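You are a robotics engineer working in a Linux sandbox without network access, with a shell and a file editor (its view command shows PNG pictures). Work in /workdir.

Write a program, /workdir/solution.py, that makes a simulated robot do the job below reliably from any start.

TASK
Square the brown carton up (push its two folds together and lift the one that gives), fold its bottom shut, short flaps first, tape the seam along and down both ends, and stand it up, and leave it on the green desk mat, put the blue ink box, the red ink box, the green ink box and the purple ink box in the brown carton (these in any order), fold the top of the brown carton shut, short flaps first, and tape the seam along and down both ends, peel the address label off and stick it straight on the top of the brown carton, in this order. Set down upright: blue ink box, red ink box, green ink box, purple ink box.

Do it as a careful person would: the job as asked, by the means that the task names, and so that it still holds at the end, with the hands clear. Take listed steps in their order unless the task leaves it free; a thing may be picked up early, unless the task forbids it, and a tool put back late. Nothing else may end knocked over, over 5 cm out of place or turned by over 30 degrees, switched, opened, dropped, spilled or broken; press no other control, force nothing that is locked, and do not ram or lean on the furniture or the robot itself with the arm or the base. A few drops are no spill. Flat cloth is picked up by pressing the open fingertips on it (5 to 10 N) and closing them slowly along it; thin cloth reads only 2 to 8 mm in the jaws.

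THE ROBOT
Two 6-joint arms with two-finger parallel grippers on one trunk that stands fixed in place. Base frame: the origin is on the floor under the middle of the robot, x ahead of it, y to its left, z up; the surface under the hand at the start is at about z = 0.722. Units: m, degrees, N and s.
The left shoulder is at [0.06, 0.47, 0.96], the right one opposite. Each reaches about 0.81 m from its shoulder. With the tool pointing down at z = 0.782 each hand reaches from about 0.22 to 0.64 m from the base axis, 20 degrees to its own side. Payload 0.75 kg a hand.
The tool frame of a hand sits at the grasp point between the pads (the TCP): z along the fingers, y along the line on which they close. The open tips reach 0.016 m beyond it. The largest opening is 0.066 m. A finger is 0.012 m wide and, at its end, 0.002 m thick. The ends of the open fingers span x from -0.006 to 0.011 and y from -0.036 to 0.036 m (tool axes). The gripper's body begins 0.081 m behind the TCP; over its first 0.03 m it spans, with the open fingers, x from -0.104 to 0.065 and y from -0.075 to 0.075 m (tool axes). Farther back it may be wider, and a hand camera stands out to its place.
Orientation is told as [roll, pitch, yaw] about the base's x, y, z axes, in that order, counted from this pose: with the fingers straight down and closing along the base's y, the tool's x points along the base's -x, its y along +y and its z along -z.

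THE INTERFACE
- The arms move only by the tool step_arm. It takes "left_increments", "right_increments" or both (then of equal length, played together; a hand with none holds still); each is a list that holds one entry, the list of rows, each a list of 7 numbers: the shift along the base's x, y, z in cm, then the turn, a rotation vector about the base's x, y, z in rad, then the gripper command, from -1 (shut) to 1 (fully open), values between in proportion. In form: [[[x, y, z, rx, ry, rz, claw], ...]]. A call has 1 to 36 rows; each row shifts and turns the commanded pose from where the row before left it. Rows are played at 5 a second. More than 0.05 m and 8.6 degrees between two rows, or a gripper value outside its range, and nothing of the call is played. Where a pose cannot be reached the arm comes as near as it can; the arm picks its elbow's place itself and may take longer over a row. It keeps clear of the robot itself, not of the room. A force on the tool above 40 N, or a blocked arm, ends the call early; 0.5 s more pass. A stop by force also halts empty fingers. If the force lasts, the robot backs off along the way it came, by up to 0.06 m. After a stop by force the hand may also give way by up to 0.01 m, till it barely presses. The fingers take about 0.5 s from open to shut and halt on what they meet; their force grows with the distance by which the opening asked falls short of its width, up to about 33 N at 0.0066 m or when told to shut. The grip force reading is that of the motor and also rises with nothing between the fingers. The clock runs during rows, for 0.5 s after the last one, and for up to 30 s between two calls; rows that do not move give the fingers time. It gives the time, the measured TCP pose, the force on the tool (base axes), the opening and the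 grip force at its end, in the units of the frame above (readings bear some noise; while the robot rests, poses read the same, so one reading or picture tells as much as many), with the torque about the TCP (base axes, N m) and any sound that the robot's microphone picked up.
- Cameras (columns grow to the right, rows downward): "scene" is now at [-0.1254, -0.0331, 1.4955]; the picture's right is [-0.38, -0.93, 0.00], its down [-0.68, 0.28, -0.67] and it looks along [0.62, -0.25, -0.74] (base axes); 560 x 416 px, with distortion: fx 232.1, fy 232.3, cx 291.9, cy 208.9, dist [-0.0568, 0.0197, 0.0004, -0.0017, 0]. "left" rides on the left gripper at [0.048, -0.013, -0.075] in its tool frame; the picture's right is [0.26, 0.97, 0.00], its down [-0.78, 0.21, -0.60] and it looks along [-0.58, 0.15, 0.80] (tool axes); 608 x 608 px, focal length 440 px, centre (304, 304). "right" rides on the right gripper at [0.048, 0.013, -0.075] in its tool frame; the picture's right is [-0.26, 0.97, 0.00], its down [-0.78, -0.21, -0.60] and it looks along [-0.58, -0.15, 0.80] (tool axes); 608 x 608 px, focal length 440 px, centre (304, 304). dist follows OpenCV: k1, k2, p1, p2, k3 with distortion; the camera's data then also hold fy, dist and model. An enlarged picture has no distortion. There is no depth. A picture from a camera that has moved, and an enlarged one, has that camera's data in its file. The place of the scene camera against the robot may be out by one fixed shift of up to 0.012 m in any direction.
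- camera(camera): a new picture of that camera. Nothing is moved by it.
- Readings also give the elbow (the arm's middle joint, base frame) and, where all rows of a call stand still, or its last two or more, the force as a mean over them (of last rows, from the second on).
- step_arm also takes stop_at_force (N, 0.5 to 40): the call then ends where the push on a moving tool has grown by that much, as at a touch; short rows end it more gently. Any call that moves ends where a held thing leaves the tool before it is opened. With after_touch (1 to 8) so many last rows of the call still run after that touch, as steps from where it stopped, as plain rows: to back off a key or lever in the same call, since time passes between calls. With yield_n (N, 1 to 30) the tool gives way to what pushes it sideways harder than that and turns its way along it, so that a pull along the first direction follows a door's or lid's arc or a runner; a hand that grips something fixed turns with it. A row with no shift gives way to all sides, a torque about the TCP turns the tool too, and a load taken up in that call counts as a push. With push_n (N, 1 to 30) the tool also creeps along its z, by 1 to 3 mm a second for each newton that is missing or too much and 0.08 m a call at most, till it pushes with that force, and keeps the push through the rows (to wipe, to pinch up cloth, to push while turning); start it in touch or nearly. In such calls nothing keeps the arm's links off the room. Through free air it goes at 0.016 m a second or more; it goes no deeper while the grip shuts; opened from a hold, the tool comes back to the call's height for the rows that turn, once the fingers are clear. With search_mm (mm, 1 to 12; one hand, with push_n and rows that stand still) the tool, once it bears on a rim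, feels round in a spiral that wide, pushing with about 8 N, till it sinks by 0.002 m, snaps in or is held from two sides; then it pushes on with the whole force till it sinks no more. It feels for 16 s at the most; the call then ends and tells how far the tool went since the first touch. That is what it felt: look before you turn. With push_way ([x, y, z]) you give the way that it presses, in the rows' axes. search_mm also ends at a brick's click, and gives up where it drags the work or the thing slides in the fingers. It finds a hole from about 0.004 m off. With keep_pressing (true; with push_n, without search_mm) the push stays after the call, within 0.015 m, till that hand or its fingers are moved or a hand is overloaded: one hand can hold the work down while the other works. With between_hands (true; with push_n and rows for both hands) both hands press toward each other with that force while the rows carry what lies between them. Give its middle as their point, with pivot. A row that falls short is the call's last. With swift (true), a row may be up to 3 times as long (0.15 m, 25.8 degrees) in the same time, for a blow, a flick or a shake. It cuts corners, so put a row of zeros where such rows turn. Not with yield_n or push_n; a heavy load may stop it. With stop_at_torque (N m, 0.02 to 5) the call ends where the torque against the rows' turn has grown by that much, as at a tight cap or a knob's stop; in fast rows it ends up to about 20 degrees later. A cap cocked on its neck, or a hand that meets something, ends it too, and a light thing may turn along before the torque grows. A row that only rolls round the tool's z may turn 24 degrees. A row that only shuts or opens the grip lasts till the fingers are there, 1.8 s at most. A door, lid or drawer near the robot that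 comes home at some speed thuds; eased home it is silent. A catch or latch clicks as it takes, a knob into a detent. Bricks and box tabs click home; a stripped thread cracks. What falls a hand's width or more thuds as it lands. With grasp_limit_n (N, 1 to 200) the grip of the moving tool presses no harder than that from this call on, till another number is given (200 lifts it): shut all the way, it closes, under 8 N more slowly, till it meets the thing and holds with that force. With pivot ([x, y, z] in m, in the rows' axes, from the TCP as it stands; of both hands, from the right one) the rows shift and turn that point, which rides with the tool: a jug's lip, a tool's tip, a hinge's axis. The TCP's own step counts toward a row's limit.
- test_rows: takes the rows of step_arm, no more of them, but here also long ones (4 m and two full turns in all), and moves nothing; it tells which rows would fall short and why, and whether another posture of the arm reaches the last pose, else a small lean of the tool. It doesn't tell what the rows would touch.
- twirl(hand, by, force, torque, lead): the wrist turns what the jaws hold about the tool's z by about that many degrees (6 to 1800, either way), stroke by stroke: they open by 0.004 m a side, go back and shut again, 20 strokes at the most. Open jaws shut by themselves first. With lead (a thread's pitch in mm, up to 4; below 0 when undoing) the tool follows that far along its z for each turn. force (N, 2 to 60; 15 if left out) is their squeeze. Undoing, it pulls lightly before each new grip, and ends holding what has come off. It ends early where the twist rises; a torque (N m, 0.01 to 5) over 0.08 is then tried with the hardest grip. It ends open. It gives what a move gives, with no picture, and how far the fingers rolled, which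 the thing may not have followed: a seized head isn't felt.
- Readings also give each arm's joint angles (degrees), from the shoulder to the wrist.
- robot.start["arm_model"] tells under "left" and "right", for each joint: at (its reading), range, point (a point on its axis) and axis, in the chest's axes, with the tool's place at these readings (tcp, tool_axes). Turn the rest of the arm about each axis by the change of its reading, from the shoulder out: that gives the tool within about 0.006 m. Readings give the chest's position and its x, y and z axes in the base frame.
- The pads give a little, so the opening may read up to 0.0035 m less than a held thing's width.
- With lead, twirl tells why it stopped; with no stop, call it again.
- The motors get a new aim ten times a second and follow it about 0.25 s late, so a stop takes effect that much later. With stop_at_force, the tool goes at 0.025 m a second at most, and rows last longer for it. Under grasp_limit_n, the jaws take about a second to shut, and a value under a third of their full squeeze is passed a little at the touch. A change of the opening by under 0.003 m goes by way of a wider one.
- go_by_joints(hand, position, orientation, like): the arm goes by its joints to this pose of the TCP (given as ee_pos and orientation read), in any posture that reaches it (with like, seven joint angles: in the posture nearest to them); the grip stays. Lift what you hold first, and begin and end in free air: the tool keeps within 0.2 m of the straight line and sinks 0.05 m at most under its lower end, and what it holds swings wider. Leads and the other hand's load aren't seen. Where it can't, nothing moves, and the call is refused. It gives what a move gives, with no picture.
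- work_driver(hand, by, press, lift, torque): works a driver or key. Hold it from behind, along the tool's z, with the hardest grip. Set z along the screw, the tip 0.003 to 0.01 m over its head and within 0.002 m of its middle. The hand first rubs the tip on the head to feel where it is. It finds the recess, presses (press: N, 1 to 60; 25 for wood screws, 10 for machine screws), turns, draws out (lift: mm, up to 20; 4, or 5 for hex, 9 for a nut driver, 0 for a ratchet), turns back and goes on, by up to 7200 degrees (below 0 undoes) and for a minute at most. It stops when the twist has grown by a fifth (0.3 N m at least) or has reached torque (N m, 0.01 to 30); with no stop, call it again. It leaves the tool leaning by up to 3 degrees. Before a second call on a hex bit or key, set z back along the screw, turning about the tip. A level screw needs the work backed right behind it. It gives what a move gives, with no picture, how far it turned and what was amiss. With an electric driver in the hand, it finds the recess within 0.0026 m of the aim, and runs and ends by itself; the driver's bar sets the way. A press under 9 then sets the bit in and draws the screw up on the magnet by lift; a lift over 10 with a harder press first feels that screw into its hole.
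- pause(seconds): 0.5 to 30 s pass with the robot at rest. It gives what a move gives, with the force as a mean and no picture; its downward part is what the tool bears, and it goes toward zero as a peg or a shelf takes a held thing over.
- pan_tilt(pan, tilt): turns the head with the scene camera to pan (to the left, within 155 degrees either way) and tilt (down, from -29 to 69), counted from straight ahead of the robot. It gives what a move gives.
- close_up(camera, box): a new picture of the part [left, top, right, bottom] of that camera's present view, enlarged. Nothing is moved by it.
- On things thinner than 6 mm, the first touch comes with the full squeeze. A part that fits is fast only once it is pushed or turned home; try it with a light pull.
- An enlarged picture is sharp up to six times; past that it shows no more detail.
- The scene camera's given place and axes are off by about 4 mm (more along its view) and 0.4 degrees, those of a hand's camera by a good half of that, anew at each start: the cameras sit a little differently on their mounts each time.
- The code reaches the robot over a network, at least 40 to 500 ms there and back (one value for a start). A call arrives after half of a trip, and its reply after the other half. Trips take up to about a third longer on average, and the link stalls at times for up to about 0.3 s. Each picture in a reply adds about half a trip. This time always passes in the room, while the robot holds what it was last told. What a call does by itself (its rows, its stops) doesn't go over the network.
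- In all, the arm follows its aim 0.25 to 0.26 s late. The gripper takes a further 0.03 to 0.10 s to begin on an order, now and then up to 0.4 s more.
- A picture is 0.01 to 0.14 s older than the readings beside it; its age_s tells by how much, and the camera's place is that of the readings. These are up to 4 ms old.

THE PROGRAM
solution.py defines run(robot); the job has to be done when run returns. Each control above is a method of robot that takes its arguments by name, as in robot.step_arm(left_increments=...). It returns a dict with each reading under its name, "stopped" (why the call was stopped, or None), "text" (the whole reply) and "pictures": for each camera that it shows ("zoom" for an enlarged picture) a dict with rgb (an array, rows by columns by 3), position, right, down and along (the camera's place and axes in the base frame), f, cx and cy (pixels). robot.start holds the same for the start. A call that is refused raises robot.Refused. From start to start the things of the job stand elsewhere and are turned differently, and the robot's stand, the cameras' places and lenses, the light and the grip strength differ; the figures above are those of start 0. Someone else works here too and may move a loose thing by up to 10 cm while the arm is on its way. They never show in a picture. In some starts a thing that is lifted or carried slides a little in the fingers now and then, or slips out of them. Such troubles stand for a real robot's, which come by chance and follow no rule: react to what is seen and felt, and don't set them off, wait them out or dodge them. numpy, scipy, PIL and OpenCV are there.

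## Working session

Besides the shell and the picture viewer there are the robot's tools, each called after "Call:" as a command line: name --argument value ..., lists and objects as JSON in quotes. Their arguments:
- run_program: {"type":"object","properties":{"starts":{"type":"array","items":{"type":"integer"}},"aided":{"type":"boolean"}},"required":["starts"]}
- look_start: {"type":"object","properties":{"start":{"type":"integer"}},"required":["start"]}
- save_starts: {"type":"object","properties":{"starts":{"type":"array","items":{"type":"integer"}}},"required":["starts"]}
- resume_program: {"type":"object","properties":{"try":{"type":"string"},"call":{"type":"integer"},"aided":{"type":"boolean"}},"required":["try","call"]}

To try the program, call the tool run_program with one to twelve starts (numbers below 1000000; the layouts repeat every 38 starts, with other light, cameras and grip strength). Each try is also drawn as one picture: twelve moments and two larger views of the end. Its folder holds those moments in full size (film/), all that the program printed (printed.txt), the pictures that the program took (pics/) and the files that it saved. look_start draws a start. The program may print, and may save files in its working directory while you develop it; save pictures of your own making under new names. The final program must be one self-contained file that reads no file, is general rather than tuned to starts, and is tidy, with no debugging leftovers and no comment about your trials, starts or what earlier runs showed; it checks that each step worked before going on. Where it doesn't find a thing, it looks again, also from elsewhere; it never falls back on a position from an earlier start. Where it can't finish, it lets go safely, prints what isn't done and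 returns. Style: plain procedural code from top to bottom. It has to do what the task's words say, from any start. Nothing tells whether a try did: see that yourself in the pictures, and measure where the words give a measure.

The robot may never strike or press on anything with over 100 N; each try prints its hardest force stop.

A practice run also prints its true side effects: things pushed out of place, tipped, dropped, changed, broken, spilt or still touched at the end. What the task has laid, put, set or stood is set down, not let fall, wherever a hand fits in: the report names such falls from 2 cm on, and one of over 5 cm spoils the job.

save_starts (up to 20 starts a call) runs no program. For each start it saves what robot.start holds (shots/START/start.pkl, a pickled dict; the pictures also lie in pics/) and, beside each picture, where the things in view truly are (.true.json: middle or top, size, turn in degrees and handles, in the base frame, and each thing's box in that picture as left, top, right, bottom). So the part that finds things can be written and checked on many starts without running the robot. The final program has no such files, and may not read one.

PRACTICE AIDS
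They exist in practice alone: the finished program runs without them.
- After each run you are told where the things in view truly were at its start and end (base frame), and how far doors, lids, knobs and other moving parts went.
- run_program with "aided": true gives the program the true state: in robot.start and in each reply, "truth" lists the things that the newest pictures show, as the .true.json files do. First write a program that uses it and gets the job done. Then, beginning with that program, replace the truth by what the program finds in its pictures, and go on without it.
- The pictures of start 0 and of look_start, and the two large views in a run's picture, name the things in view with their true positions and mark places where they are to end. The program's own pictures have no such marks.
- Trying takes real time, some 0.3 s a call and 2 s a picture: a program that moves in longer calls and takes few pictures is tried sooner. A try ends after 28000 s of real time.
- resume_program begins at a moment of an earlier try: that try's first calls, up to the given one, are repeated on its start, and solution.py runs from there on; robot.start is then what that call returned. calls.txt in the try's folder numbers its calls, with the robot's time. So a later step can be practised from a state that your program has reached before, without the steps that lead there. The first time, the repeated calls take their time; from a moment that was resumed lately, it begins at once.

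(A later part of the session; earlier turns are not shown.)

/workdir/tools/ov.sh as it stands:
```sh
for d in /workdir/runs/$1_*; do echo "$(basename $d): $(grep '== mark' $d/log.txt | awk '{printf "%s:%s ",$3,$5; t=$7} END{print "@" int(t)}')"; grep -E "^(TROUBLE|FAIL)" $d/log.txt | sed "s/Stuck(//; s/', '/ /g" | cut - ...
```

Call:
run_program --starts '[139,140,141,142]' --aided true

```text
start 139: the program ran to its end; ended at 136 s after 83 calls; force stops 0; side effects: wp ink green is still touched; picture: runs/073_start139/film.png
truly, at the start (base frame, m): brown carton middle [0.495, -0.053, 0.724], turned -84.0 degrees; green desk mat top [0.52, -0.09, 0.722], turned -90.0 degrees; blue ink box middle [0.382, 0.194, 0.751], turned 108.0 degrees; brown carton inside top [0.445, -0.058, 0.795], turned -84.0 degrees; red ink box middle [0.417, 0.272, 0.751], turned -136.0 degrees; green ink box middle [0.506, 0.158, 0.751], turned -175.0 degrees; purple ink box middle [0.525, 0.231, 0.751], turned -56.0 degrees; address label middle [0.632, 0.205, 0.795], turned -69.0 degrees; brown carton left bottom flap middle [0.405, -0.032, 0.73], turned to 0.0 degrees (shut 90.0, open 0.0); brown carton front bottom flap middle [0.404, -0.062, 0.724], turned to 0.0 degrees (shut 90.0, open 0.0); brown carton left wall middle [0.492, -0.023, 0.73], turned to 2.0 degrees (shut 90.0, open 0.0); brown carton back bottom flap middle [0.418, -0.201, 0.733], turned to 0.0 degrees (shut 90.0, open 0.0); brown carton back wall middle [0.509, -0.192, 0.733], turned to 178.0 degrees (shut 90.0, open 0.0); brown carton left top flap middle [0.579, -0.014, 0.73], turned to 0.0 degrees (shut 90.0, open 0.0); brown carton front top flap middle [0.586, -0.043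, 0.724], turned to 0.0 degrees (shut 90.0, open 0.0); brown carton back top flap middle [0.6, -0.182, 0.733], turned to 0.0 degrees (shut 90.0, open 0.0)
truly, at the end (base frame, m): green desk mat top [0.52, -0.09, 0.722], turned -90.0 degrees; blue ink box middle [0.382, 0.194, 0.751], turned 108.0 degrees; brown carton inside top [0.445, -0.058, 0.795], turned -84.0 degrees; red ink box middle [0.417, 0.272, 0.751], turned -136.0 degrees; green ink box middle [0.506, 0.158, 0.82], turned -174.0 degrees; purple ink box middle [0.525, 0.231, 0.751], turned -56.0 degrees; address label middle [0.632, 0.205, 0.795], turned -69.0 degrees; label feeder middle [0.67, 0.219, 0.757], turned -69.0 degrees; brown carton left wall middle [0.492, -0.023, 0.73], turned to 2.0 degrees (shut 90.0, open 0.0); brown carton left top flap middle [0.579, -0.014, 0.73], turned to 0.0 degrees (shut 90.0, open 0.0); brown carton left bottom flap middle [0.405, -0.032, 0.73], turned to 0.0 degrees (shut 90.0, open 0.0); brown carton front top flap middle [0.586, -0.043, 0.724], turned to 0.0 degrees (shut 90.0, open 0.0); brown carton front bottom flap middle [0.404, -0.062, 0.724], turned to 0.0 degrees (shut 90.0, open 0.0); brown carton back wall middle [0.509, -0.192, 0.733], turned to 178.0 degrees (shut 90.0, open 0.0); brown carton back top flap middle [0.6, -0.182, 0.733], turned to 0.0 degrees (shut 90.0, open 0.0); brown carton back bottom flap middle [0.418, -0.201, 0.733], turned to 0.0 degrees (shut 90.0, open 0.0)
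truly, parts that move: brown carton left bottom flap turns from 90 (shut) to 0 (open) degrees: 0 at the start, 0 to 0 on the way, 0 at the end; brown carton front bottom flap turns from 90 (shut) to 0 (open) degrees: 0 at the start, 0 to 0 on the way, 0 at the end; brown carton left wall turns from 90 (shut) to 0 (open) degrees: 2 at the start, 2 to 2 on the way, 2 at the end; brown carton back bottom flap turns from 90 (shut) to 0 (open) degrees: 0 at the start, 0 to 0 on the way, 0 at the end; brown carton back wall turns from 90 (shut) to 0 (open) degrees: 178 at the start, 178 to 178 on the way, 178 at the end; brown carton left top flap turns from 90 (shut) to 0 (open) degrees: 0 at the start, 0 to 0 on the way, 0 at the end; brown carton front top flap turns from 90 (shut) to 0 (open) degrees: 0 at the start, 0 to 0 on the way, 0 at the end; brown carton back top flap turns from 90 (shut) to 0 (open) degrees: 0 at the start, 0 to 0 on the way, 0 at the end

start 140: the program ran to its end; ended at 147 s after 80 calls; force stops 0; side effects: wp ink purple is still touched; picture: runs/073_start140/film.png
truly, at the start (base frame, m): brown carton middle [0.372, -0.27, 0.724], turned -93.0 degrees; green desk mat top [0.42, -0.24, 0.722], turned -90.0 degrees; blue ink box middle [0.323, 0.066, 0.751], turned -16.0 degrees; brown carton inside top [0.322, -0.268, 0.795], turned -93.0 degrees; red ink box middle [0.283, 0.138, 0.751], turned 118.0 degrees; green ink box middle [0.399, 0.026, 0.751], turned -81.0 degrees; purple ink box middle [0.396, 0.109, 0.751], turned 15.0 degrees; address label middle [0.506, 0.089, 0.795], turned -90.0 degrees; brown carton back top flap middle [0.455, -0.415, 0.733], turned to 0.0 degrees (shut 90.0, open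 0.0); brown carton front top flap middle [0.463, -0.276, 0.724], turned to 0.0 degrees (shut 90.0, open 0.0); brown carton left top flap middle [0.461, -0.245, 0.73], turned to 0.0 degrees (shut 90.0, open 0.0); brown carton back wall middle [0.364, -0.41, 0.733], turned to 178.0 degrees (shut 90.0, open 0.0); brown carton left wall middle [0.373, -0.24, 0.73], turned to 2.0 degrees (shut 90.0, open 0.0); brown carton back bottom flap middle [0.273, -0.405, 0.733], turned to 0.0 degrees (shut 90.0, open 0.0); red tape gun middle [0.476, -0.577, 0.749], turned 10.0 degrees; brown carton left bottom flap middle [0.286, -0.235, 0.73], turned to 0.0 degrees (shut 90.0, open 0.0)
truly, at the end (base frame, m): brown carton middle [0.372, -0.27, 0.724], turned -93.0 degrees; green desk mat top [0.42, -0.24, 0.722], turned -90.0 degrees; blue ink box middle [0.323, 0.066, 0.751], turned -16.0 degrees; brown carton inside top [0.322, -0.268, 0.795], turned -93.0 degrees; red ink box middle [0.283, 0.138, 0.751], turned 118.0 degrees; green ink box middle [0.399, 0.026, 0.751], turned -81.0 degrees; purple ink box middle [0.395, 0.109, 0.82], turned 17.0 degrees; address label middle [0.506, 0.089, 0.795], turned -90.0 degrees; label feeder middle [0.547, 0.089, 0.757], turned -90.0 degrees; brown carton left wall middle [0.373, -0.24, 0.73], turned to 2.0 degrees (shut 90.0, open 0.0); brown carton left bottom flap middle [0.286, -0.235, 0.73], turned to 0.0 degrees (shut 90.0, open 0.0); brown carton left top flap middle [0.461, -0.245, 0.73], turned to 0.0 degrees (shut 90.0, open 0.0); brown carton front bottom flap middle [0.28, -0.265, 0.724], turned to 0.0 degrees (shut 90.0, open 0.0); brown carton front top flap middle [0.463, -0.276, 0.724], turned to 0.0 degrees (shut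 90.0, open 0.0)
truly, parts that move: brown carton back top flap turns from 90 (shut) to 0 (open) degrees: 0 at the start, 0 to 0 on the way, 0 at the end; brown carton front top flap turns from 90 (shut) to 0 (open) degrees: 0 at the start, 0 to 0 on the way, 0 at the end; brown carton left top flap turns from 90 (shut) to 0 (open) degrees: 0 at the start, 0 to 0 on the way, 0 at the end; brown carton back wall turns from 90 (shut) to 0 (open) degrees: 178 at the start, 178 to 178 on the way, 178 at the end; brown carton left wall turns from 90 (shut) to 0 (open) degrees: 2 at the start, 2 to 2 on the way, 2 at the end; brown carton back bottom flap turns from 90 (shut) to 0 (open) degrees: 0 at the start, 0 to 0 on the way, 0 at the end; brown carton left bottom flap turns from 90 (shut) to 0 (open) degrees: 0 at the start, 0 to 0 on the way, 0 at the end; brown carton front bottom flap turns from 90 (shut) to 0 (open) degrees: 0 at the start, 0 to 0 on the way, 0 at the end

start 141: the program ran to its end; ended at 142 s after 80 calls; force stops 0; side effects: wp ink purple is still touched; picture: runs/073_start141/film.png
truly, at the start (base frame, m): brown carton middle [0.451, -0.044, 0.724], turned -108.0 degrees; green desk mat top [0.42, -0.09, 0.722], turned -90.0 degrees; blue ink box middle [0.289, 0.103, 0.753], turned 99.0 degrees; brown carton inside top [0.404, -0.029, 0.795], turned -108.0 degrees; red ink box middle [0.349, 0.248, 0.751], turned -132.0 degrees; green ink box middle [0.447, 0.2, 0.751], turned 59.0 degrees; purple ink box middle [0.428, 0.287, 0.751], turned -159.0 degrees; address label middle [0.584, 0.227, 0.795], turned -107.0 degrees; brown carton back bottom flap middle [0.322, -0.15, 0.733], turned to 0.0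 degrees (shut 90.0, open 0.0); brown carton front bottom flap middle [0.364, -0.016, 0.724], turned to 0.0 degrees (shut 90.0, open 0.0); brown carton back wall middle [0.409, -0.177, 0.733], turned to 178.0 degrees (shut 90.0, open 0.0); brown carton left bottom flap middle [0.377, 0.011, 0.73], turned to 0.0 degrees (shut 90.0, open 0.0); brown carton left wall middle [0.461, -0.015, 0.73], turned to 2.0 degrees (shut 90.0, open 0.0); brown carton back top flap middle [0.496, -0.205, 0.733], turned to 0.0 degrees (shut 90.0, open 0.0); brown carton front top flap middle [0.538, -0.072, 0.724], turned to 0.0 degrees (shut 90.0, open 0.0); brown carton left top flap middle [0.544, -0.042, 0.73], turned to 0.0 degrees (shut 90.0, open 0.0)
truly, at the end (base frame, m): green desk mat top [0.42, -0.09, 0.722], turned -90.0 degrees; blue ink box middle [0.289, 0.103, 0.753], turned 99.0 degrees; brown carton inside top [0.404, -0.029, 0.795], turned -108.0 degrees; red ink box middle [0.349, 0.248, 0.751], turned -132.0 degrees; green ink box middle [0.447, 0.2, 0.751], turned 59.0 degrees; purple ink box middle [0.427, 0.289, 0.82], turned -158.0 degrees; address label middle [0.584, 0.227, 0.795], turned -107.0 degrees; label feeder middle [0.622, 0.215, 0.757], turned -107.0 degrees; brown carton left bottom flap middle [0.377, 0.011, 0.73], turned to 0.0 degrees (shut 90.0, open 0.0); brown carton left wall middle [0.461, -0.015, 0.73], turned to 2.0 degrees (shut 90.0, open 0.0); brown carton front bottom flap middle [0.364, -0.016, 0.724], turned to 0.0 degrees (shut 90.0, open 0.0); brown carton left top flap middle [0.544, -0.042, 0.73], turned to 0.0 degrees (shut 90.0, open 0.0); brown carton front top flap middle [0.538, -0.072, 0.724], turned to 0.0 degrees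 (shut 90.0, open 0.0)
truly, parts that move: brown carton back bottom flap turns from 90 (shut) to 0 (open) degrees: 0 at the start, 0 to 0 on the way, 0 at the end; brown carton front bottom flap turns from 90 (shut) to 0 (open) degrees: 0 at the start, 0 to 0 on the way, 0 at the end; brown carton back wall turns from 90 (shut) to 0 (open) degrees: 178 at the start, 178 to 178 on the way, 178 at the end; brown carton left bottom flap turns from 90 (shut) to 0 (open) degrees: 0 at the start, 0 to 0 on the way, 0 at the end; brown carton left wall turns from 90 (shut) to 0 (open) degrees: 2 at the start, 2 to 2 on the way, 2 at the end; brown carton back top flap turns from 90 (shut) to 0 (open) degrees: 0 at the start, 0 to 0 on the way, 0 at the end; brown carton front top flap turns from 90 (shut) to 0 (open) degrees: 0 at the start, 0 to 0 on the way, 0 at the end; brown carton left top flap turns from 90 (shut) to 0 (open) degrees: 0 at the start, 0 to 0 on the way, 0 at the end

start 142: the program ran to its end; ended at 154 s after 81 calls; force stops 0; side effects: wp ink blue is still touched; picture: runs/073_start142/film.png
truly, at the start (base frame, m): brown carton middle [0.449, -0.015, 0.724], turned -97.0 degrees; green desk mat top [0.42, -0.09, 0.722], turned -90.0 degrees; blue ink box middle [0.296, 0.148, 0.751], turned -164.0 degrees; brown carton inside top [0.399, -0.009, 0.795], turned -97.0 degrees; red ink box middle [0.299, 0.253, 0.751], turned -2.0 degrees; green ink box middle [0.468, 0.159, 0.751], turned -91.0 degrees; purple ink box middle [0.402, 0.25, 0.751], turned -151.0 degrees; address label middle [0.531, 0.234, 0.795], turned -86.0 degrees; brown carton left bottom flap middle [0.365, 0.025, 0.73], turned to 0.0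 degrees (shut 90.0, open 0.0); brown carton front bottom flap middle [0.358, -0.004, 0.724], turned to 0.0 degrees (shut 90.0, open 0.0); brown carton back bottom flap middle [0.342, -0.143, 0.733], turned to 0.0 degrees (shut 90.0, open 0.0); brown carton left wall middle [0.452, 0.015, 0.73], turned to 2.0 degrees (shut 90.0, open 0.0); brown carton back wall middle [0.433, -0.154, 0.733], turned to 178.0 degrees (shut 90.0, open 0.0); label feeder middle [0.572, 0.237, 0.757], turned -86.0 degrees; brown carton left top flap middle [0.539, 0.005, 0.73], turned to 0.0 degrees (shut 90.0, open 0.0); brown carton front top flap middle [0.539, -0.025, 0.724], turned to 0.0 degrees (shut 90.0, open 0.0)
truly, at the end (base frame, m): green desk mat top [0.42, -0.09, 0.722], turned -90.0 degrees; blue ink box middle [0.296, 0.15, 0.821], turned -165.0 degrees; brown carton inside top [0.399, -0.009, 0.795], turned -97.0 degrees; red ink box middle [0.299, 0.253, 0.751], turned -2.0 degrees; green ink box middle [0.468, 0.159, 0.751], turned -91.0 degrees; purple ink box middle [0.402, 0.25, 0.751], turned -151.0 degrees; address label middle [0.531, 0.234, 0.795], turned -86.0 degrees; brown carton left bottom flap middle [0.365, 0.025, 0.73], turned to 0.0 degrees (shut 90.0, open 0.0); brown carton front bottom flap middle [0.358, -0.004, 0.724], turned to 0.0 degrees (shut 90.0, open 0.0); brown carton left wall middle [0.452, 0.015, 0.73], turned to 2.0 degrees (shut 90.0, open 0.0); label feeder middle [0.572, 0.237, 0.757], turned -86.0 degrees; brown carton left top flap middle [0.539, 0.005, 0.73], turned to 0.0 degrees (shut 90.0, open 0.0); brown carton back bottom flap middle [0.342, -0.143, 0.733], turned to 0.0 degrees (shut 90.0, open 0.0); brown carton front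 top flap middle [0.539, -0.025, 0.724], turned to 0.0 degrees (shut 90.0, open 0.0); brown carton back wall middle [0.433, -0.154, 0.733], turned to 178.0 degrees (shut 90.0, open 0.0); brown carton back top flap middle [0.523, -0.164, 0.733], turned to 0.0 degrees (shut 90.0, open 0.0)
truly, parts that move: brown carton left bottom flap turns from 90 (shut) to 0 (open) degrees: 0 at the start, 0 to 0 on the way, 0 at the end; brown carton front bottom flap turns from 90 (shut) to 0 (open) degrees: 0 at the start, 0 to 0 on the way, 0 at the end; brown carton back bottom flap turns from 90 (shut) to 0 (open) degrees: 0 at the start, 0 to 0 on the way, 0 at the end; brown carton left wall turns from 90 (shut) to 0 (open) degrees: 2 at the start, 2 to 2 on the way, 2 at the end; brown carton back wall turns from 90 (shut) to 0 (open) degrees: 178 at the start, 178 to 178 on the way, 178 at the end; brown carton left top flap turns from 90 (shut) to 0 (open) degrees: 0 at the start, 0 to 0 on the way, 0 at the end; brown carton front top flap turns from 90 (shut) to 0 (open) degrees: 0 at the start, 0 to 0 on the way, 0 at the end; brown carton back top flap turns from 90 (shut) to 0 (open) degrees: 0 at the start, 0 to 0 on the way, 0 at the end
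```

```bash
cd /workdir && bash tools/ov.sh 073; for d in runs/073_*; do echo $d; sed -n '/mark survey/,/mark b /p' $d/log.txt | grep -E 'choose|tilt(9|8)|recover|TROUBLE|FAIL|!!' | cut -c1-130; done
```

```text
073_start139: cal:59 survey:73 @120
FAIL 'there is no room to set the green ink box down') ['one:19 lay:6 set_ink_down:91']
073_start140: cal:59 survey:73 @132
FAIL 'there is no room to set the purple ink box down') ['one:19 lay:6 set_ink_down:91']
073_start141: cal:59 survey:73 @128
FAIL 'there is no room to set the purple ink box down') ['one:19 lay:6 set_ink_down:91']
073_start142: cal:59 survey:73 @138
FAIL 'there is no room to set the blue ink box down') ['one:19 lay:6 set_ink_down:91']
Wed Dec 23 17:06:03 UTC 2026
runs/073_start139
73 choose path_to_ink l(3,42,0.066) r1.00 0s
82 choose set_ink_down None 0s
82 choose set_ink_down None 0s
FAIL Stuck('there is no room to set the green ink box down') ['one:19', 'lay:6', 'set_ink_down:91']
runs/073_start140
73 choose path_to_ink l(3,42,0.066) r1.00 0s
79 choose set_ink_down None 0s
79 choose set_ink_down None 0s
FAIL Stuck('there is no room to set the purple ink box down') ['one:19', 'lay:6', 'set_ink_down:91']
runs/073_start141
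73 choose path_to_ink l(0,42,0.066) r0.96 0s
79 choose set_ink_down None 0s
79 choose set_ink_down None 0s
FAIL Stuck('there is no room to set the purple ink box down') ['one:19', 'lay:6', 'set_ink_down:91']
runs/073_start142
73 choose path_to_ink l(2,42,0.066) r1.00 0s
80 choose set_ink_down None 0s
80 choose set_ink_down None 0s
FAIL Stuck('there is no room to set the blue ink box down') ['one:19', 'lay:6', 'set_ink_down:91']
```

```bash
cd /workdir && wc -l src/*.py && cat dev/tip.py && cat dev/harness.py && cat src/75_pack.py
```

```text
   239 src/10_kin.py
   343 src/20_move.py
    97 src/25_plan.py
   270 src/30_see.py
   355 src/40_things.py
   138 src/45_find.py
   190 src/50_inks.py
   209 src/60_carton.py
   139 src/65_flaps.py
   218 src/70_tape.py
   104 src/75_pack.py
   108 src/80_label.py
   101 src/90_run.py
  2511 total
exec(open('/workdir/dev/harness.py').read())
def lay(name,hand,yaw):
    take_ink(hand,name,(42,-42,35,-35)); a=W.arm[hand]; ld=a.load
    if (TIPPED@ld.held)[2,2]>0: ld.held=turn(Z,180)@ld.held
    ld.attitude=TIPPED; here=a.p.copy()
    set_ink_down(hand,[(p,yaw+d,.085) for p in sorted(free_places(.045),key=lambda p:dist(p,here))[:12:2] for d in (0,60,-60,120,-120,180)])
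    lose(name)
def spin(name,yaw):
    hand=max(HANDS,key=lambda h:can_take_ink(h,name,(0,15,-15)))
    take_ink(hand,name,(0,15,-15)); here=W.arm[hand].p.copy()
    set_ink_down(hand,[(p,yaw+d,.085) for p in sorted(free_places(.04),key=lambda p:dist(p,here))[:12:2] for d in (0,30,-30)])
    lose(name)
def lose(name): W.lost[name]=W.inks.pop(name).p+[.03,.02,0]; del W.blocks[name]; park(*HANDS); look_round()
def run(robot):
    P=begin(robot); D.tags=set(); D.tries=2; k=int(abs(robot.start['left_ee_pos'][0])*1e4)
    rng=np.random.default_rng(k); names=list(rng.permutation(list(INKS))); todo=[]
    def one(i):
        name=max(names,key=lambda n:min(can_take_ink('left',n,(42,-42,35,-35)),.5)); names.remove(name)
        lay(str(name),'left',rng.uniform(0,360)); spin(str(name),rng.uniform(0,360)); L('-- recover'); persist(lambda:None,2)
    steps(('cal',lambda:wake_up(P)),('survey',survey),('a',lambda:one(0)),('b',lambda:one(1)),*part(None,'square'))
import sys,pickle,glob,time,os
os.environ.setdefault('OPENBLAS_NUM_THREADS','1')
for _f in sorted(glob.glob('/workdir/src/*.py')): exec(compile(open(_f).read(),_f,'exec'))
if 'run' in globals(): run_all=run
from PIL import Image
np.set_printoptions(legacy='1.25',precision=3,suppress=True,linewidth=200)
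D=Record(n=0,k=0,truth={},log=sys.stdout,hist=[])
def L(*a,**k): print(*a,file=D.log,flush=True,**k)
def I(v): return ' '.join(str(int(round(x))) for x in np.ravel(v))
def mm(v): return I(np.array(v)*1000)
class Proxy:
    def __init__(s,r): s._r=r; s.start=r.start; s.Refused=r.Refused
    def __getattr__(s,name):
        def f(**kw):
            try: r=getattr(s._r,name)(**kw)
            except s.Refused as e: L('  !!',D.n,name,'REFUSED',str(e)[:250]); raise
            D.n+=1
            if 'truth' in r: D.now={t['name']:t for t in r['truth']}; D.truth={**D.truth,**D.now}
            if 'left_ee_pos' in r:
                ex=[l for l in r['text'].split('\n') if not l.startswith(('clock','left_','right_','chest','head','left joints','right joints','stops so'))]
                if ex: L('  !!',D.n,name,' / '.join(ex)[:220])
            return r
        return f
def state():
    s={k:v for k,v in vars(W).items() if k!='robot'}; s['head']=slim(W.head)
    if 'backdrop' in s: s['backdrop']=Record(view=slim(W.backdrop.view),brown=W.backdrop.brown)
    return s
def mark(name):
    wait(0.5)
    pickle.dump((D.n,state()),open(f'mark_{name}.pkl','wb')); L('== mark',name,'call',D.n,'t',W.reading['clock'])
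def load(run,name):
    if isinstance(name,int):
        ms=glob.glob(f'/workdir/runs/{run}*/mark_*.pkl')
        if ms: vars(W).update(pickle.load(open(ms[0],'rb'))[1])
        D.n,st=name,pickle.load(open(glob.glob(f'/workdir/runs/{run}*/s*_{name}_*.pkl')[0],'rb'))[2]
    else: D.n,st=pickle.load(open(glob.glob(f'/workdir/runs/{run}*/mark_{name}.pkl')[0],'rb'))
    vars(W).update(st)
    D.run,D.n0=run,D.n; W.heard=[]
    for a in W.arm.values():
        vars(a).setdefault('push',np.zeros(3))
        if a.load: vars(a.load).setdefault('contact',np.array([-.167,-.0315,.088]))
def begin(robot,run=None,name=None):
    D.log=open('log.txt','w'); P=Proxy(robot)
    if run: load(run,name)
    for f in sorted(glob.glob(f'/workdir/runs/{run}*/s*.pkl')):
        if int(f.split('/')[-1].split('_')[1])<=D.n: D.truth.update(pickle.load(open(f,'rb'))[1])
    D.now={t['name']:t for t in robot.start.get('truth',[])}; D.truth.update(D.now)
    W.robot=P; return P
def slim(v): return Record(**{k:x for k,x in vars(v).items() if k in('rgb','p','R','f','centre','dist')})
def keep(view,tag=''):
    D.k+=1; nm=f"s{D.k:02d}_{D.n}_{tag}"; Image.fromarray(view.rgb).save(nm+'.png')
    pickle.dump((slim(view),D.truth,state(),D.now),open(nm+'.pkl','wb')); return view
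def zoom(c,r=0.2,tag=''): return keep(_look(np.array(c),r),tag)
def cam(h): return keep(hand_look(h),h)
def st(*hands,tag=''):
    for h in hands or HANDS:
        p,R=where(h); a=W.arm[h]
        L(D.n,tag,h[0],'p',mm(p),'e',mm(p-a.p),'|',I(np.degrees(to_rotvec(R@a.R.T))),'F',I(force(h)),'g',round(jaw_gap(h)*1000,1),*(('P',I(a.push)) if a.push.any() else ()))
def tw(p):
    "truth point -> my frame"
    m=np.array([round((W.mat[0]-.02)/.05)*.05+.02,round((W.mat[1]-.01)/.05)*.05+.01,MAT_Z])
    return W.mat+turn(Z,W.mat_yaw)@(np.array(p)-m)
def tcarton():
    T=D.now; c=T.get('brown carton')
    L('   C',c and (mm(tw(c['centre'])),int(c['yaw']),c['tilt']),' '.join(''.join(w[0] for w in k.split()[2:])+str(round(t['now'],1 if 'wall' in k else None)) for k,t in sorted(T.items()) if 'now' in t and abs(t['now'])>0.5))
def wall(): 
    T=D.now
    for k in ('left','right'):
        if f'brown carton {k} wall' in T: return T[f'brown carton {k} wall']['now']
    return 180-T['brown carton back wall']['now'] if 'brown carton back wall' in T else -1
def touch_z(h,top,bottom,step=0.001):
    "lower in small steps; return model z of contact"
    p=W.arm[h].p.copy(); p[2]=top; move(h,pose(p),speed=0.05,rest=1); f0=force(h)[2]
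    while p[2]>bottom:
        p=p-step*Z; move(h,pose(p),rest=1)
        if force(h)[2]>f0+4: break
    st(h,tag='touch'); return where(h)[0][2]
def tipof(R,way): # offset of the centre when the finger on the other side is at 0
    y=R[:,1]*np.sign(R[:,1]@way); return 0.033*y
def flat():
    c=D.truth['brown carton']; a=c['yaw']; u=heading(a)
    O=tw(c['centre']); O[2]=0.722
    return a,u,heading(a+90),O-0.1*u,O+0.1*u,O+0.24*u
ROLLER_=np.array([0.139,-0.0505,0])
def tgun():
    g=D.now.get('red tape gun')
    if not g: return L('no gun')
    p,R=where('right'); c=(tw(g['centre'])-p)@R; hd=(tw(g['handles'][0])-p)@R
    d=c-hd; beta=np.degrees(np.arctan2(d[2],-d[0])); tw_=np.degrees(np.arcsin(d[1]/np.linalg.norm(d)))-10.8
    L('   G centre',mm(c),'beta',round(beta),'twist',round(tw_),[ (k,{a:b for a,b in t.items() if a not in('name','box')}) for k,t in D.truth.items() if 'tape' in k and 'gun' not in k])
    return c,beta
def gtool(roller,tilt,t):
    c,beta=W.g; Rtg=np.array([(-cos(beta),0,sin(beta)),(0,1,0),(-sin(beta),0,-cos(beta))]).T
    Rg=turn(np.cross(Z,t),tilt)@np.column_stack([-Z,-t,np.cross(Z,t)])
    R=Rg@Rtg.T
    return pose(roller-Rg@ROLLER_-R@c,R)
def tbox(T=None,show=True):
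    "true carton pose: columns u, e2 (to front wall), h (bottom->top)"
    T=T or D.now; th=90
    for k,f in (('left',lambda a:a),('right',lambda a:a),('back',lambda a:180-a)):
        if f'brown carton {k} wall' in T: th=f(T[f'brown carton {k} wall']['now'])
    d=cos(th)*X-sin(th)*Y; n=sin(th)*X+cos(th)*Y
    mid={'front':-.07*d+.002*Y,'back':.07*d-.002*Y,'right':.1*X+.002*n,'left':-.1*X-.002*n}
    a,b,fl=[],[],{}
    for k,m in mid.items():
        t=T.get('brown carton' if k=='front' else f'brown carton {k} wall')
        if t: a.append(m); b.append(tw(t['centre']))
        for e,s in (('bottom',-1),('top',1)):
            t=T.get(f'brown carton {k} {e} flap')
            if t: a.append(m+s*(.0555 if k in('front','back') else .0518)*Z); b.append(tw(t['pivot'])); fl[k[0]+e[0]]=t['now']
    if len(a)<3: return None
    a,b=np.array(a),np.array(b); R=Rotation.align_vectors(b-b.mean(0),a-a.mean(0))[0].as_matrix(); c=b.mean(0)-R@a.mean(0)
    if show: L('   B',mm(c),'yaw',round(yaw_of(R[:,0]),1),'up',np.round(np.degrees(np.arcsin(R[2]))).astype(int),'skew',round(th,1),' '.join(k+str(round(v)) for k,v in sorted(fl.items(),key=lambda kv:kv[0][::-1]) if abs(v)>0.5),*[(k,{a:b for a,b in t.items() if a not in('name','box')}) for k,t in T.items() if 'tape' in k and 'gun' not in k])
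    return Record(c=c,R=R,skew=th,flaps=fl)
def clamp_R(way,out,lean):
    "fingers press along way; wrist offset toward out"
    z=sin(lean)*way-cos(lean)*out
    return frame(z,x=-out)
def gun_in_hand():
    g=D.now.get('red tape gun')
    if not g: return None
    p,R=where('right'); c=(tw(g['centre'])-p)@R; d=c-(tw(g['handles'][0])-p)@R
    beta=np.degrees(np.arctan2(d[2],d[0])); tw_=np.degrees(np.arcsin(-d[1]/np.linalg.norm(d)))-10.8
    Rtg=leaning(0,beta,180).T@turn(Z,tw_)
    return p+R@c,R@Rtg,f"grip {mm(-c@Rtg)} b{beta:.0f} tw{tw_:.0f} gap {1000*jaw_gap('right'):.1f}/{W.reading['right_grip_force']:.0f}N"
def troller(E,t):
    "true roller place (along, across, up) from edge E, and tilt"
    g=gun_in_hand()
    if not g: return L('   no gun')
    c,Rg,s=g; r=c+Rg@ROLLER_-E; w=np.cross(Z,t)
    L('   roller',mm([r@t,r@w,r[2]]),'tilt',round(np.degrees(np.arctan2(-Rg[:,0]@t,-Rg[2,0]))),s)
def true_carton(T=None):
    b=tbox(T,False)
    if b is None: return None
    fl=np.array([[b.flaps.get(k+e,np.nan) for k in 'rflb'] for e in 'bt'])
    slant=.14*heading(-b.skew)
    return Record(p=b.c-b.R@(slant/2+.07*Y),R=b.R,skew=b.skew,flaps=fl)
def carton_error(c,T=None):
    t=true_carton(T)
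    if t is None: return 'no truth'
    e=upper_end(c); same=c.R[:,0]@t.R[:,0]>0; tf=t.flaps if same else np.roll(t.flaps,2,1)
    F=lambda a:' '.join('-' if np.isnan(x) else str(round(x)) for x in a)
    return f"err {mm(c.p-t.p)} y{wrap(yaw_of(c.R[:,0])-yaw_of(t.R[:,0]),180):.1f} t{np.degrees(np.arccos(min(1,c.R[:,2]@t.R[:,2]))):.0f} skew {c.skew:.0f}/{t.skew:.0f} flaps {F(c.flaps[e])} / {F(tf[e])} ({F(tf[1-e])})"
def posture_for(hand, *path):
    """The joint angles at the first way point from which the whole path goes best, or None."""
    best, best_score = None, -np.inf
    for q in postures(hand, path[0].p, path[0].R):
        start = {hand: Record(p=path[0].p, R=path[0].R, gap=0.0, q=q)}
        steps = straight_steps({hand: path}, 0.1, 30.0, start)
        if steps is None:
            continue
        angles = np.array([step[0] for step in steps[hand]])
        if np.abs(angles[:, 4]).min() < 10:
            continue
        wrist_room = min((angles - JOINT_LOW)[:, 3:].min(), (JOINT_HIGH - angles)[:, 3:].min())
        score = 20 * min(wrist_room, 12) - abs(q[3])
        if score > best_score:
            best, best_score = q, score
    return best


def approach(hand, *path, speed=0.18):
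    """Travel to the first way point, in a posture from which the others can be reached."""
    q = posture_for(hand, *path)
    if q is None:
        raise Stuck("a place is out of the %s arm's reach" % hand)
    return travel(hand, q, path[0].gap, speed)


def debug(tag,pic=True):
    if tag=='mark': return None if pic in D.marked or not D.marking else (D.marked.add(pic),mark(pic))
    if tag=='trouble':
        import traceback
        L('TROUBLE',D.n,repr(pic),[f'{t.name}:{t.lineno}' for t in traceback.extract_tb(pic.__traceback__) if t.name not in('g','steps','<lambda>','persist')])
        if D.marking: keep(_look(W.mat,.4),'trouble')
        return
    if not isinstance(pic,bool): return L(D.n,tag,pic)
    if tag in D.tags:
        if tag=='label':
            keep(_look(W.arm['left'].p if W.arm['left'].p[1]<.3 else W.carton.p+.06*Z,0.13),tag); t=D.now.get('address label')
            return L(D.n,'label',t and f"{mm(tw(t['centre']))} y{t['yaw']+90} t{t['tilt']} z {mm(t['foot_top_z'])}",*[f"{h[0]} e {mm(where(h)[0]-W.arm[h].p)} F {I(force(h))} |" for h in HANDS])
        if tag=='gun': keep(_look(W.arm['right'].p,0.22),tag); return L(D.n,'gun',(gun_in_hand() or '  -')[2])
        if pic: keep(_look(W.carton.p+.05*Z*(tag=='tape'),0.22),tag)
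        if tag=='tape' and pic and W.arm['right'].load: troller(on_seam(0,0),-seam_of(W.carton))
        b=true_carton(); F=lambda a:' '.join('-' if np.isnan(x) else str(round(x)) for x in a)
        L(D.n,tag,*[f"{h[0]} e {mm(where(h)[0]-W.arm[h].p)} F {I(force(h))} |" for h in HANDS],b and f"{mm(b.p)} y{yaw_of(b.R[:,0]):.0f} up {I(np.degrees(np.arcsin(np.clip(b.R[2],-1,1))))} s{b.skew:.1f} {F(b.flaps[upper_end(b)]) if not is_lying(b) else ''}")
D.tags=set(); _look=look; D.marked=set(); D.marking=False; D.tries=5
def _wrap(name,after):
    f=globals()[name]
    def g(*a,**k):
        t0=time.process_time(); r=f(*a,**k); D.dt=time.process_time()-t0; after(r,*a,**k); return r
    globals()[name]=g
def _err(th,name,per=360,off=0):
    t=D.now.get(name); return f"{name} {mm(th.p)} "+('' if not t else f"err {mm(th.p-tw(t['centre']))} y{wrap(yaw_of(th.R[:,0])-t['yaw']-off,per):.0f} tilt{t['tilt']}")
def _fmt(c): return ','.join(mm(x) if isinstance(x,np.ndarray) else '%.3g'%x for x in c)
def _chosen(r,path_of,choices,*a,**k):
    if sys._getframe(2).f_code.co_name not in('can_take_ink',): L(D.n,'choose',path_of.__qualname__.split('.')[0],r and ' '.join(f"{h[0]}({_fmt(w.choice)}) r{w.room:.2f}" for h,w in r.items()),'%.0fs'%D.dt)
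    if sys._getframe(2).f_code.co_name=='get_ready' and (r is None or min(w.room for w in r.values())<.3): why(path_of,choices,*a,**k)
def _fitted(r,*a,**k): D.q=r[1]; D.fits=getattr(D,'fits',0)+1
def _seen(r,*a,**k): L(D.n,'carton',mm(W.carton.p[:2]),round(yaw_of(W.carton.R[:,0])),carton_error(W.carton),'q',I([100*D.q.seen,100*D.q.wrong,100*D.q.missed]),'x%d'%D.fits); D.fits=0
def trace():
    _wrap('look',lambda r,*a:keep(r)); _wrap('hand_look',lambda r,h:keep(r,h)); _wrap('choose',_chosen); _wrap('fit_carton',_fitted); _wrap('see_carton',_seen)
    _wrap('see_ink',lambda r,n,*a,**k:L(D.n,_err(W.inks[n],n+' ink box',90)))
    _wrap('see_gun',lambda r,*a,**k:L(D.n,_err(W.gun,'red tape gun'))); _wrap('see_label',lambda r,*a:L(D.n,_err(W.label,'address label',360,90)))
    _wrap('bear_on',lambda r,*a:L(D.n,'bear',mm(r))); _wrap('feel_ground',lambda r,*a:L(D.n,'ground',{k[0]:round(v*1000,1) for k,v in r.items()}))
def steps(*todo):
    import traceback
    trace(); D.marking=True
    for name,f in todo:
        try: f(); mark(name)
        except Exception as e: L('FAIL',repr(e),[f'{t.name}:{t.lineno}' for t in traceback.extract_tb(e.__traceback__) if t.name not in('g','steps','<lambda>')]); keep(_look(W.mat,.4),'fail'); return
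def resume(robot,name,runs='*'):
    "find the mark whose readings match the robot's"
    best=[]
    for f in sorted(glob.glob(f'/workdir/runs/{runs}/mark_{name}.pkl')):
        r=pickle.load(open(f,'rb'))[1]['reading']
        if 'clock' in robot.start: best.append((round(abs(r['clock']-robot.start['clock'])/20+sum(np.abs(np.subtract(r[h+'_joint angles'],robot.start[h+'_joint angles'])).sum() for h in HANDS),2),-len(best),f.split('/')[-2]))
    P=begin(robot,min(best)[2],name); L('resumed',min(best)); return P
def why(path_of,choices,touching=(),ignore=(),*a,n=14,**k):
    "what limits each choice"
    for hand in choices:
        out=[]
        for choice in choices[hand][:n]:
            path=path_of(hand,*choice); best=(-9,'reach')
            for q in postures(hand,path[0].p,path[0].R):
                s=straight_steps({hand:path},.15,50.,{hand:Record(q=q,**vars(path[0]))})
                if not s: best=max(best,(-8,'limit' if all(postures(hand,p.p,p.R if p.R is not None else path[0].R) for p in path) else 'reach')); continue
                s=s[hand]; A=np.array([x for x,_ in s]); j=np.minimum(A-JOINT_LOW,JOINT_HIGH-A).min(0)
                c=[(j.min()/8,'J%d'%(j.argmin()+1)),((A[:,2].min()-22)/12,'elbow'),((np.abs(A[:,4]).min()-8)/10,'wrist')]
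                for nm,bl in W.blocks.items():
                    if nm not in ignore and nm not in W.inks: c.append((min(min(gap_to_blocks(arm_balls(hand,x,load=False),bl)/.012,9 if nm in touching else gap_to_blocks(arm_balls(hand,x,g),bl)/.008) for x,g in s),nm))
                m=W.arm[other(hand)]
                if is_busy(other(hand)) and 'arm' not in ignore: c.append((min(gap_between(arm_balls(hand,x,g),arm_balls(other(hand),m.q,m.gap)) for x,g in s)/.015,'mate'))
                best=max(best,min(c))
            out.append(f"({_fmt(choice)}){best[1]}"+('%.1f'%best[0] if best[0]>-8 else ''))
        L('   why',hand[0],*out)
def plan():
    return [(n,lambda f=f:persist(f,D.tries)) for n,(_,f) in zip('square long tape stand spread pack long2 tape2 label slide'.split(),STEPS)]+[('end',lambda:park(*HANDS))]
def part(after=None,upto='end'):
    p=plan(); n=[x[0] for x in p]
    return p[(n.index(after)+1 if after in n else 0):n.index(upto)+1]
# ---------------------------------------------------------------- packing

def drag_carton(place, yaw):
    """Pinch a long flap of the open carton and draw it to that place, with its seam along yaw."""
    def path_of(hand, side, lean, roll):
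        hinge, out, up = hinge_of(W.carton, TOP, side)
        seam, bent = yaw_of(seam_of(W.carton)), turn(np.cross(out, up), W.carton.flaps[TOP, side])
        grip, R = hinge + bent @ ((FLAP - 0.016) * up + CARD_THICKNESS / 2 * out), bent @ leaning(seam, lean, roll)
        stations = [(at_height(t * (place - W.carton.p), 0), turn(Z, t * (yaw - seam))) for t in np.linspace(0, 1, 5)]
        return ([pose(grip + 0.05 * bent @ up, R, 0.035)]
                + [pose(W.carton.p + by + spin @ (grip - W.carton.p), spin @ R) for by, spin in stations])

    for _ in range(4):
        if dist(W.carton.p[:2], place[:2]) < 0.01 and abs(yaw_of(seam_of(W.carton)) - yaw) < 4:
            return
        goal = resting(W.carton, place, turn(Z, yaw - yaw_of(seam_of(W.carton))) @ W.carton.R)
        make_room(footprint(goal), 0.03)
        choices = [(side, lean, roll) for lean in (0, -20, 20, -35, 35) for side in LONG for roll in (0, 180)]
        hand = "right" if choose(path_of, {"right": choices}, ignore=CARTON) else "left"
        _, down, *onward = get_ready("draw the carton round", path_of, {hand: choices}, see_carton, ignore=CARTON)[hand]
        move(hand, down, speed=0.06)
        set_jaws(hand, 0.0)
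        move(hand, *onward, speed=0.04, spin_speed=15, rest=1)
        debug("carry")
        set_jaws(hand, 0.035)
        shift(hand, -0.07 * W.arm[hand].R[:, 2])
        know_carton(goal)
        see_carton()
    raise Stuck("the carton does not follow")


def keep_at_spot():
    """Bring the upright carton back to the work spot if it has strayed."""
    p, askew, folded = W.carton.p[:2], abs(yaw_of(seam_of(W.carton)) - TAPING_YAW), flap_angles(LONG).min() > 25
    if max(dist(p, W.spot[:2]) / 0.028, askew / 9) > (1.8 if folded else 1) or dist(p, SHOULDER["right"][:2]) > 0.543:
        (carry if folded else drag_carton)(W.spot, TAPING_YAW)


def handiest_ink(names):
    names = sorted(names, key=lambda name: W.inks[name].p[1])
    return max(names, key=lambda name: (can_take_ink("right", name, (0,)) > 0.3, can_take_ink("left", name) > 0.3))


def spread_flaps():
    """Bend the top flaps outward, so that a hand fits between them; first move the ink boxes that they would cut off."""
    keep_at_spot()
    spread = Record(**{**vars(W.carton), "flaps": np.array([[90] * 4, [-55] * 4])})
    if W.spot[1] - W.mat[1] > 0.05:
        names = set(INKS)
        while names:
            name = handiest_ink(names)
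            bring_ink(name, "right", (0,), panels(spread))
            names.remove(name)
    else:
        make_room(footprint(spread), 0.04)
    fold_flaps(SHORT, (-85, -55), (-34, -22))
    fold_flaps(LONG, (-105, -105), (-49, -49))


def pack_ink(name):
    """Stand an ink box in the carton: two go between the short bottom flaps and two on the left one."""
    bring_ink(name, "right", (0,))
    take_ink("right", name, (0,))
    see_carton()
    seam, middle = seam_of(W.carton), at_height(middle_of(W.carton), MAT_Z + INK[2] / 2)
    places = [middle + along * seam + across * np.cross(Z, seam) + layers * CARD_THICKNESS * Z
              for along, layers in ((0.005, 1), (-0.046, 2)) for across in (0.02, -0.033)]
    place = next(p for p in places if all(dist(p, W.inks[packed].p) > 0.03 for packed in W.packed))
    set_ink_down("right", [(place, yaw_of(seam) + yaw, 0.17) for yaw in (90, -90, 83, -83, 97, -97)])
    see_ink(name, place, hand="right")
    W.packed.append(name)


def pack_inks():
    while len(W.packed) < len(INKS):
        keep_at_spot()
        pack_ink(handiest_ink(set(INKS) - set(W.packed)))


def slide_onto_mat():
    """Push the shut carton by its left end until it is wholly on the mat."""
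    def shove():
        yaw = yaw_of(seam_of(W.carton))
        shoves = [length * heading(yaw + slant) for slant in (0, -12, 12, -24, 24) for length in np.arange(0, 0.12, 0.004)]
        return min(shoves, key=lambda by: max(overhang(W.carton.p + by, yaw), -0.012))

    def path_of(hand, lean, side, roll):
        seam, p = seam_of(W.carton), on_seam(OUTSIDE[0], -0.045)
        R = turn(seam, side) @ leaning(yaw_of(seam), lean, roll)
        return [pose(p - 0.03 * seam + 0.04 * Z, R, OPEN), pose(p - 0.02 * seam), pose(p), pose(p + shove())]

    for _ in range(4):
        if overhang(W.carton.p, yaw_of(seam_of(W.carton))) < -0.003:
            return
        if overhang(W.carton.p + shove(), yaw_of(seam_of(W.carton))) > -0.005:
            carry(W.spot, TAPING_YAW)
            continue
        choices = [(lean, side, roll) for side in (0, 25, -25, 45) for roll in (0, 180) for lean in (49, 56, 42, 35, 28, 20)]
        path = get_ready("slide the carton", path_of, {"left": choices}, see_carton, ignore=CARTON)["left"]
        move("left", *path, speed=0.04)
        move("left", path[1], path[0])
        know_carton(placed(W.carton, shove()))
        see_carton()
    raise Stuck("the carton juts out over the mat")
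```

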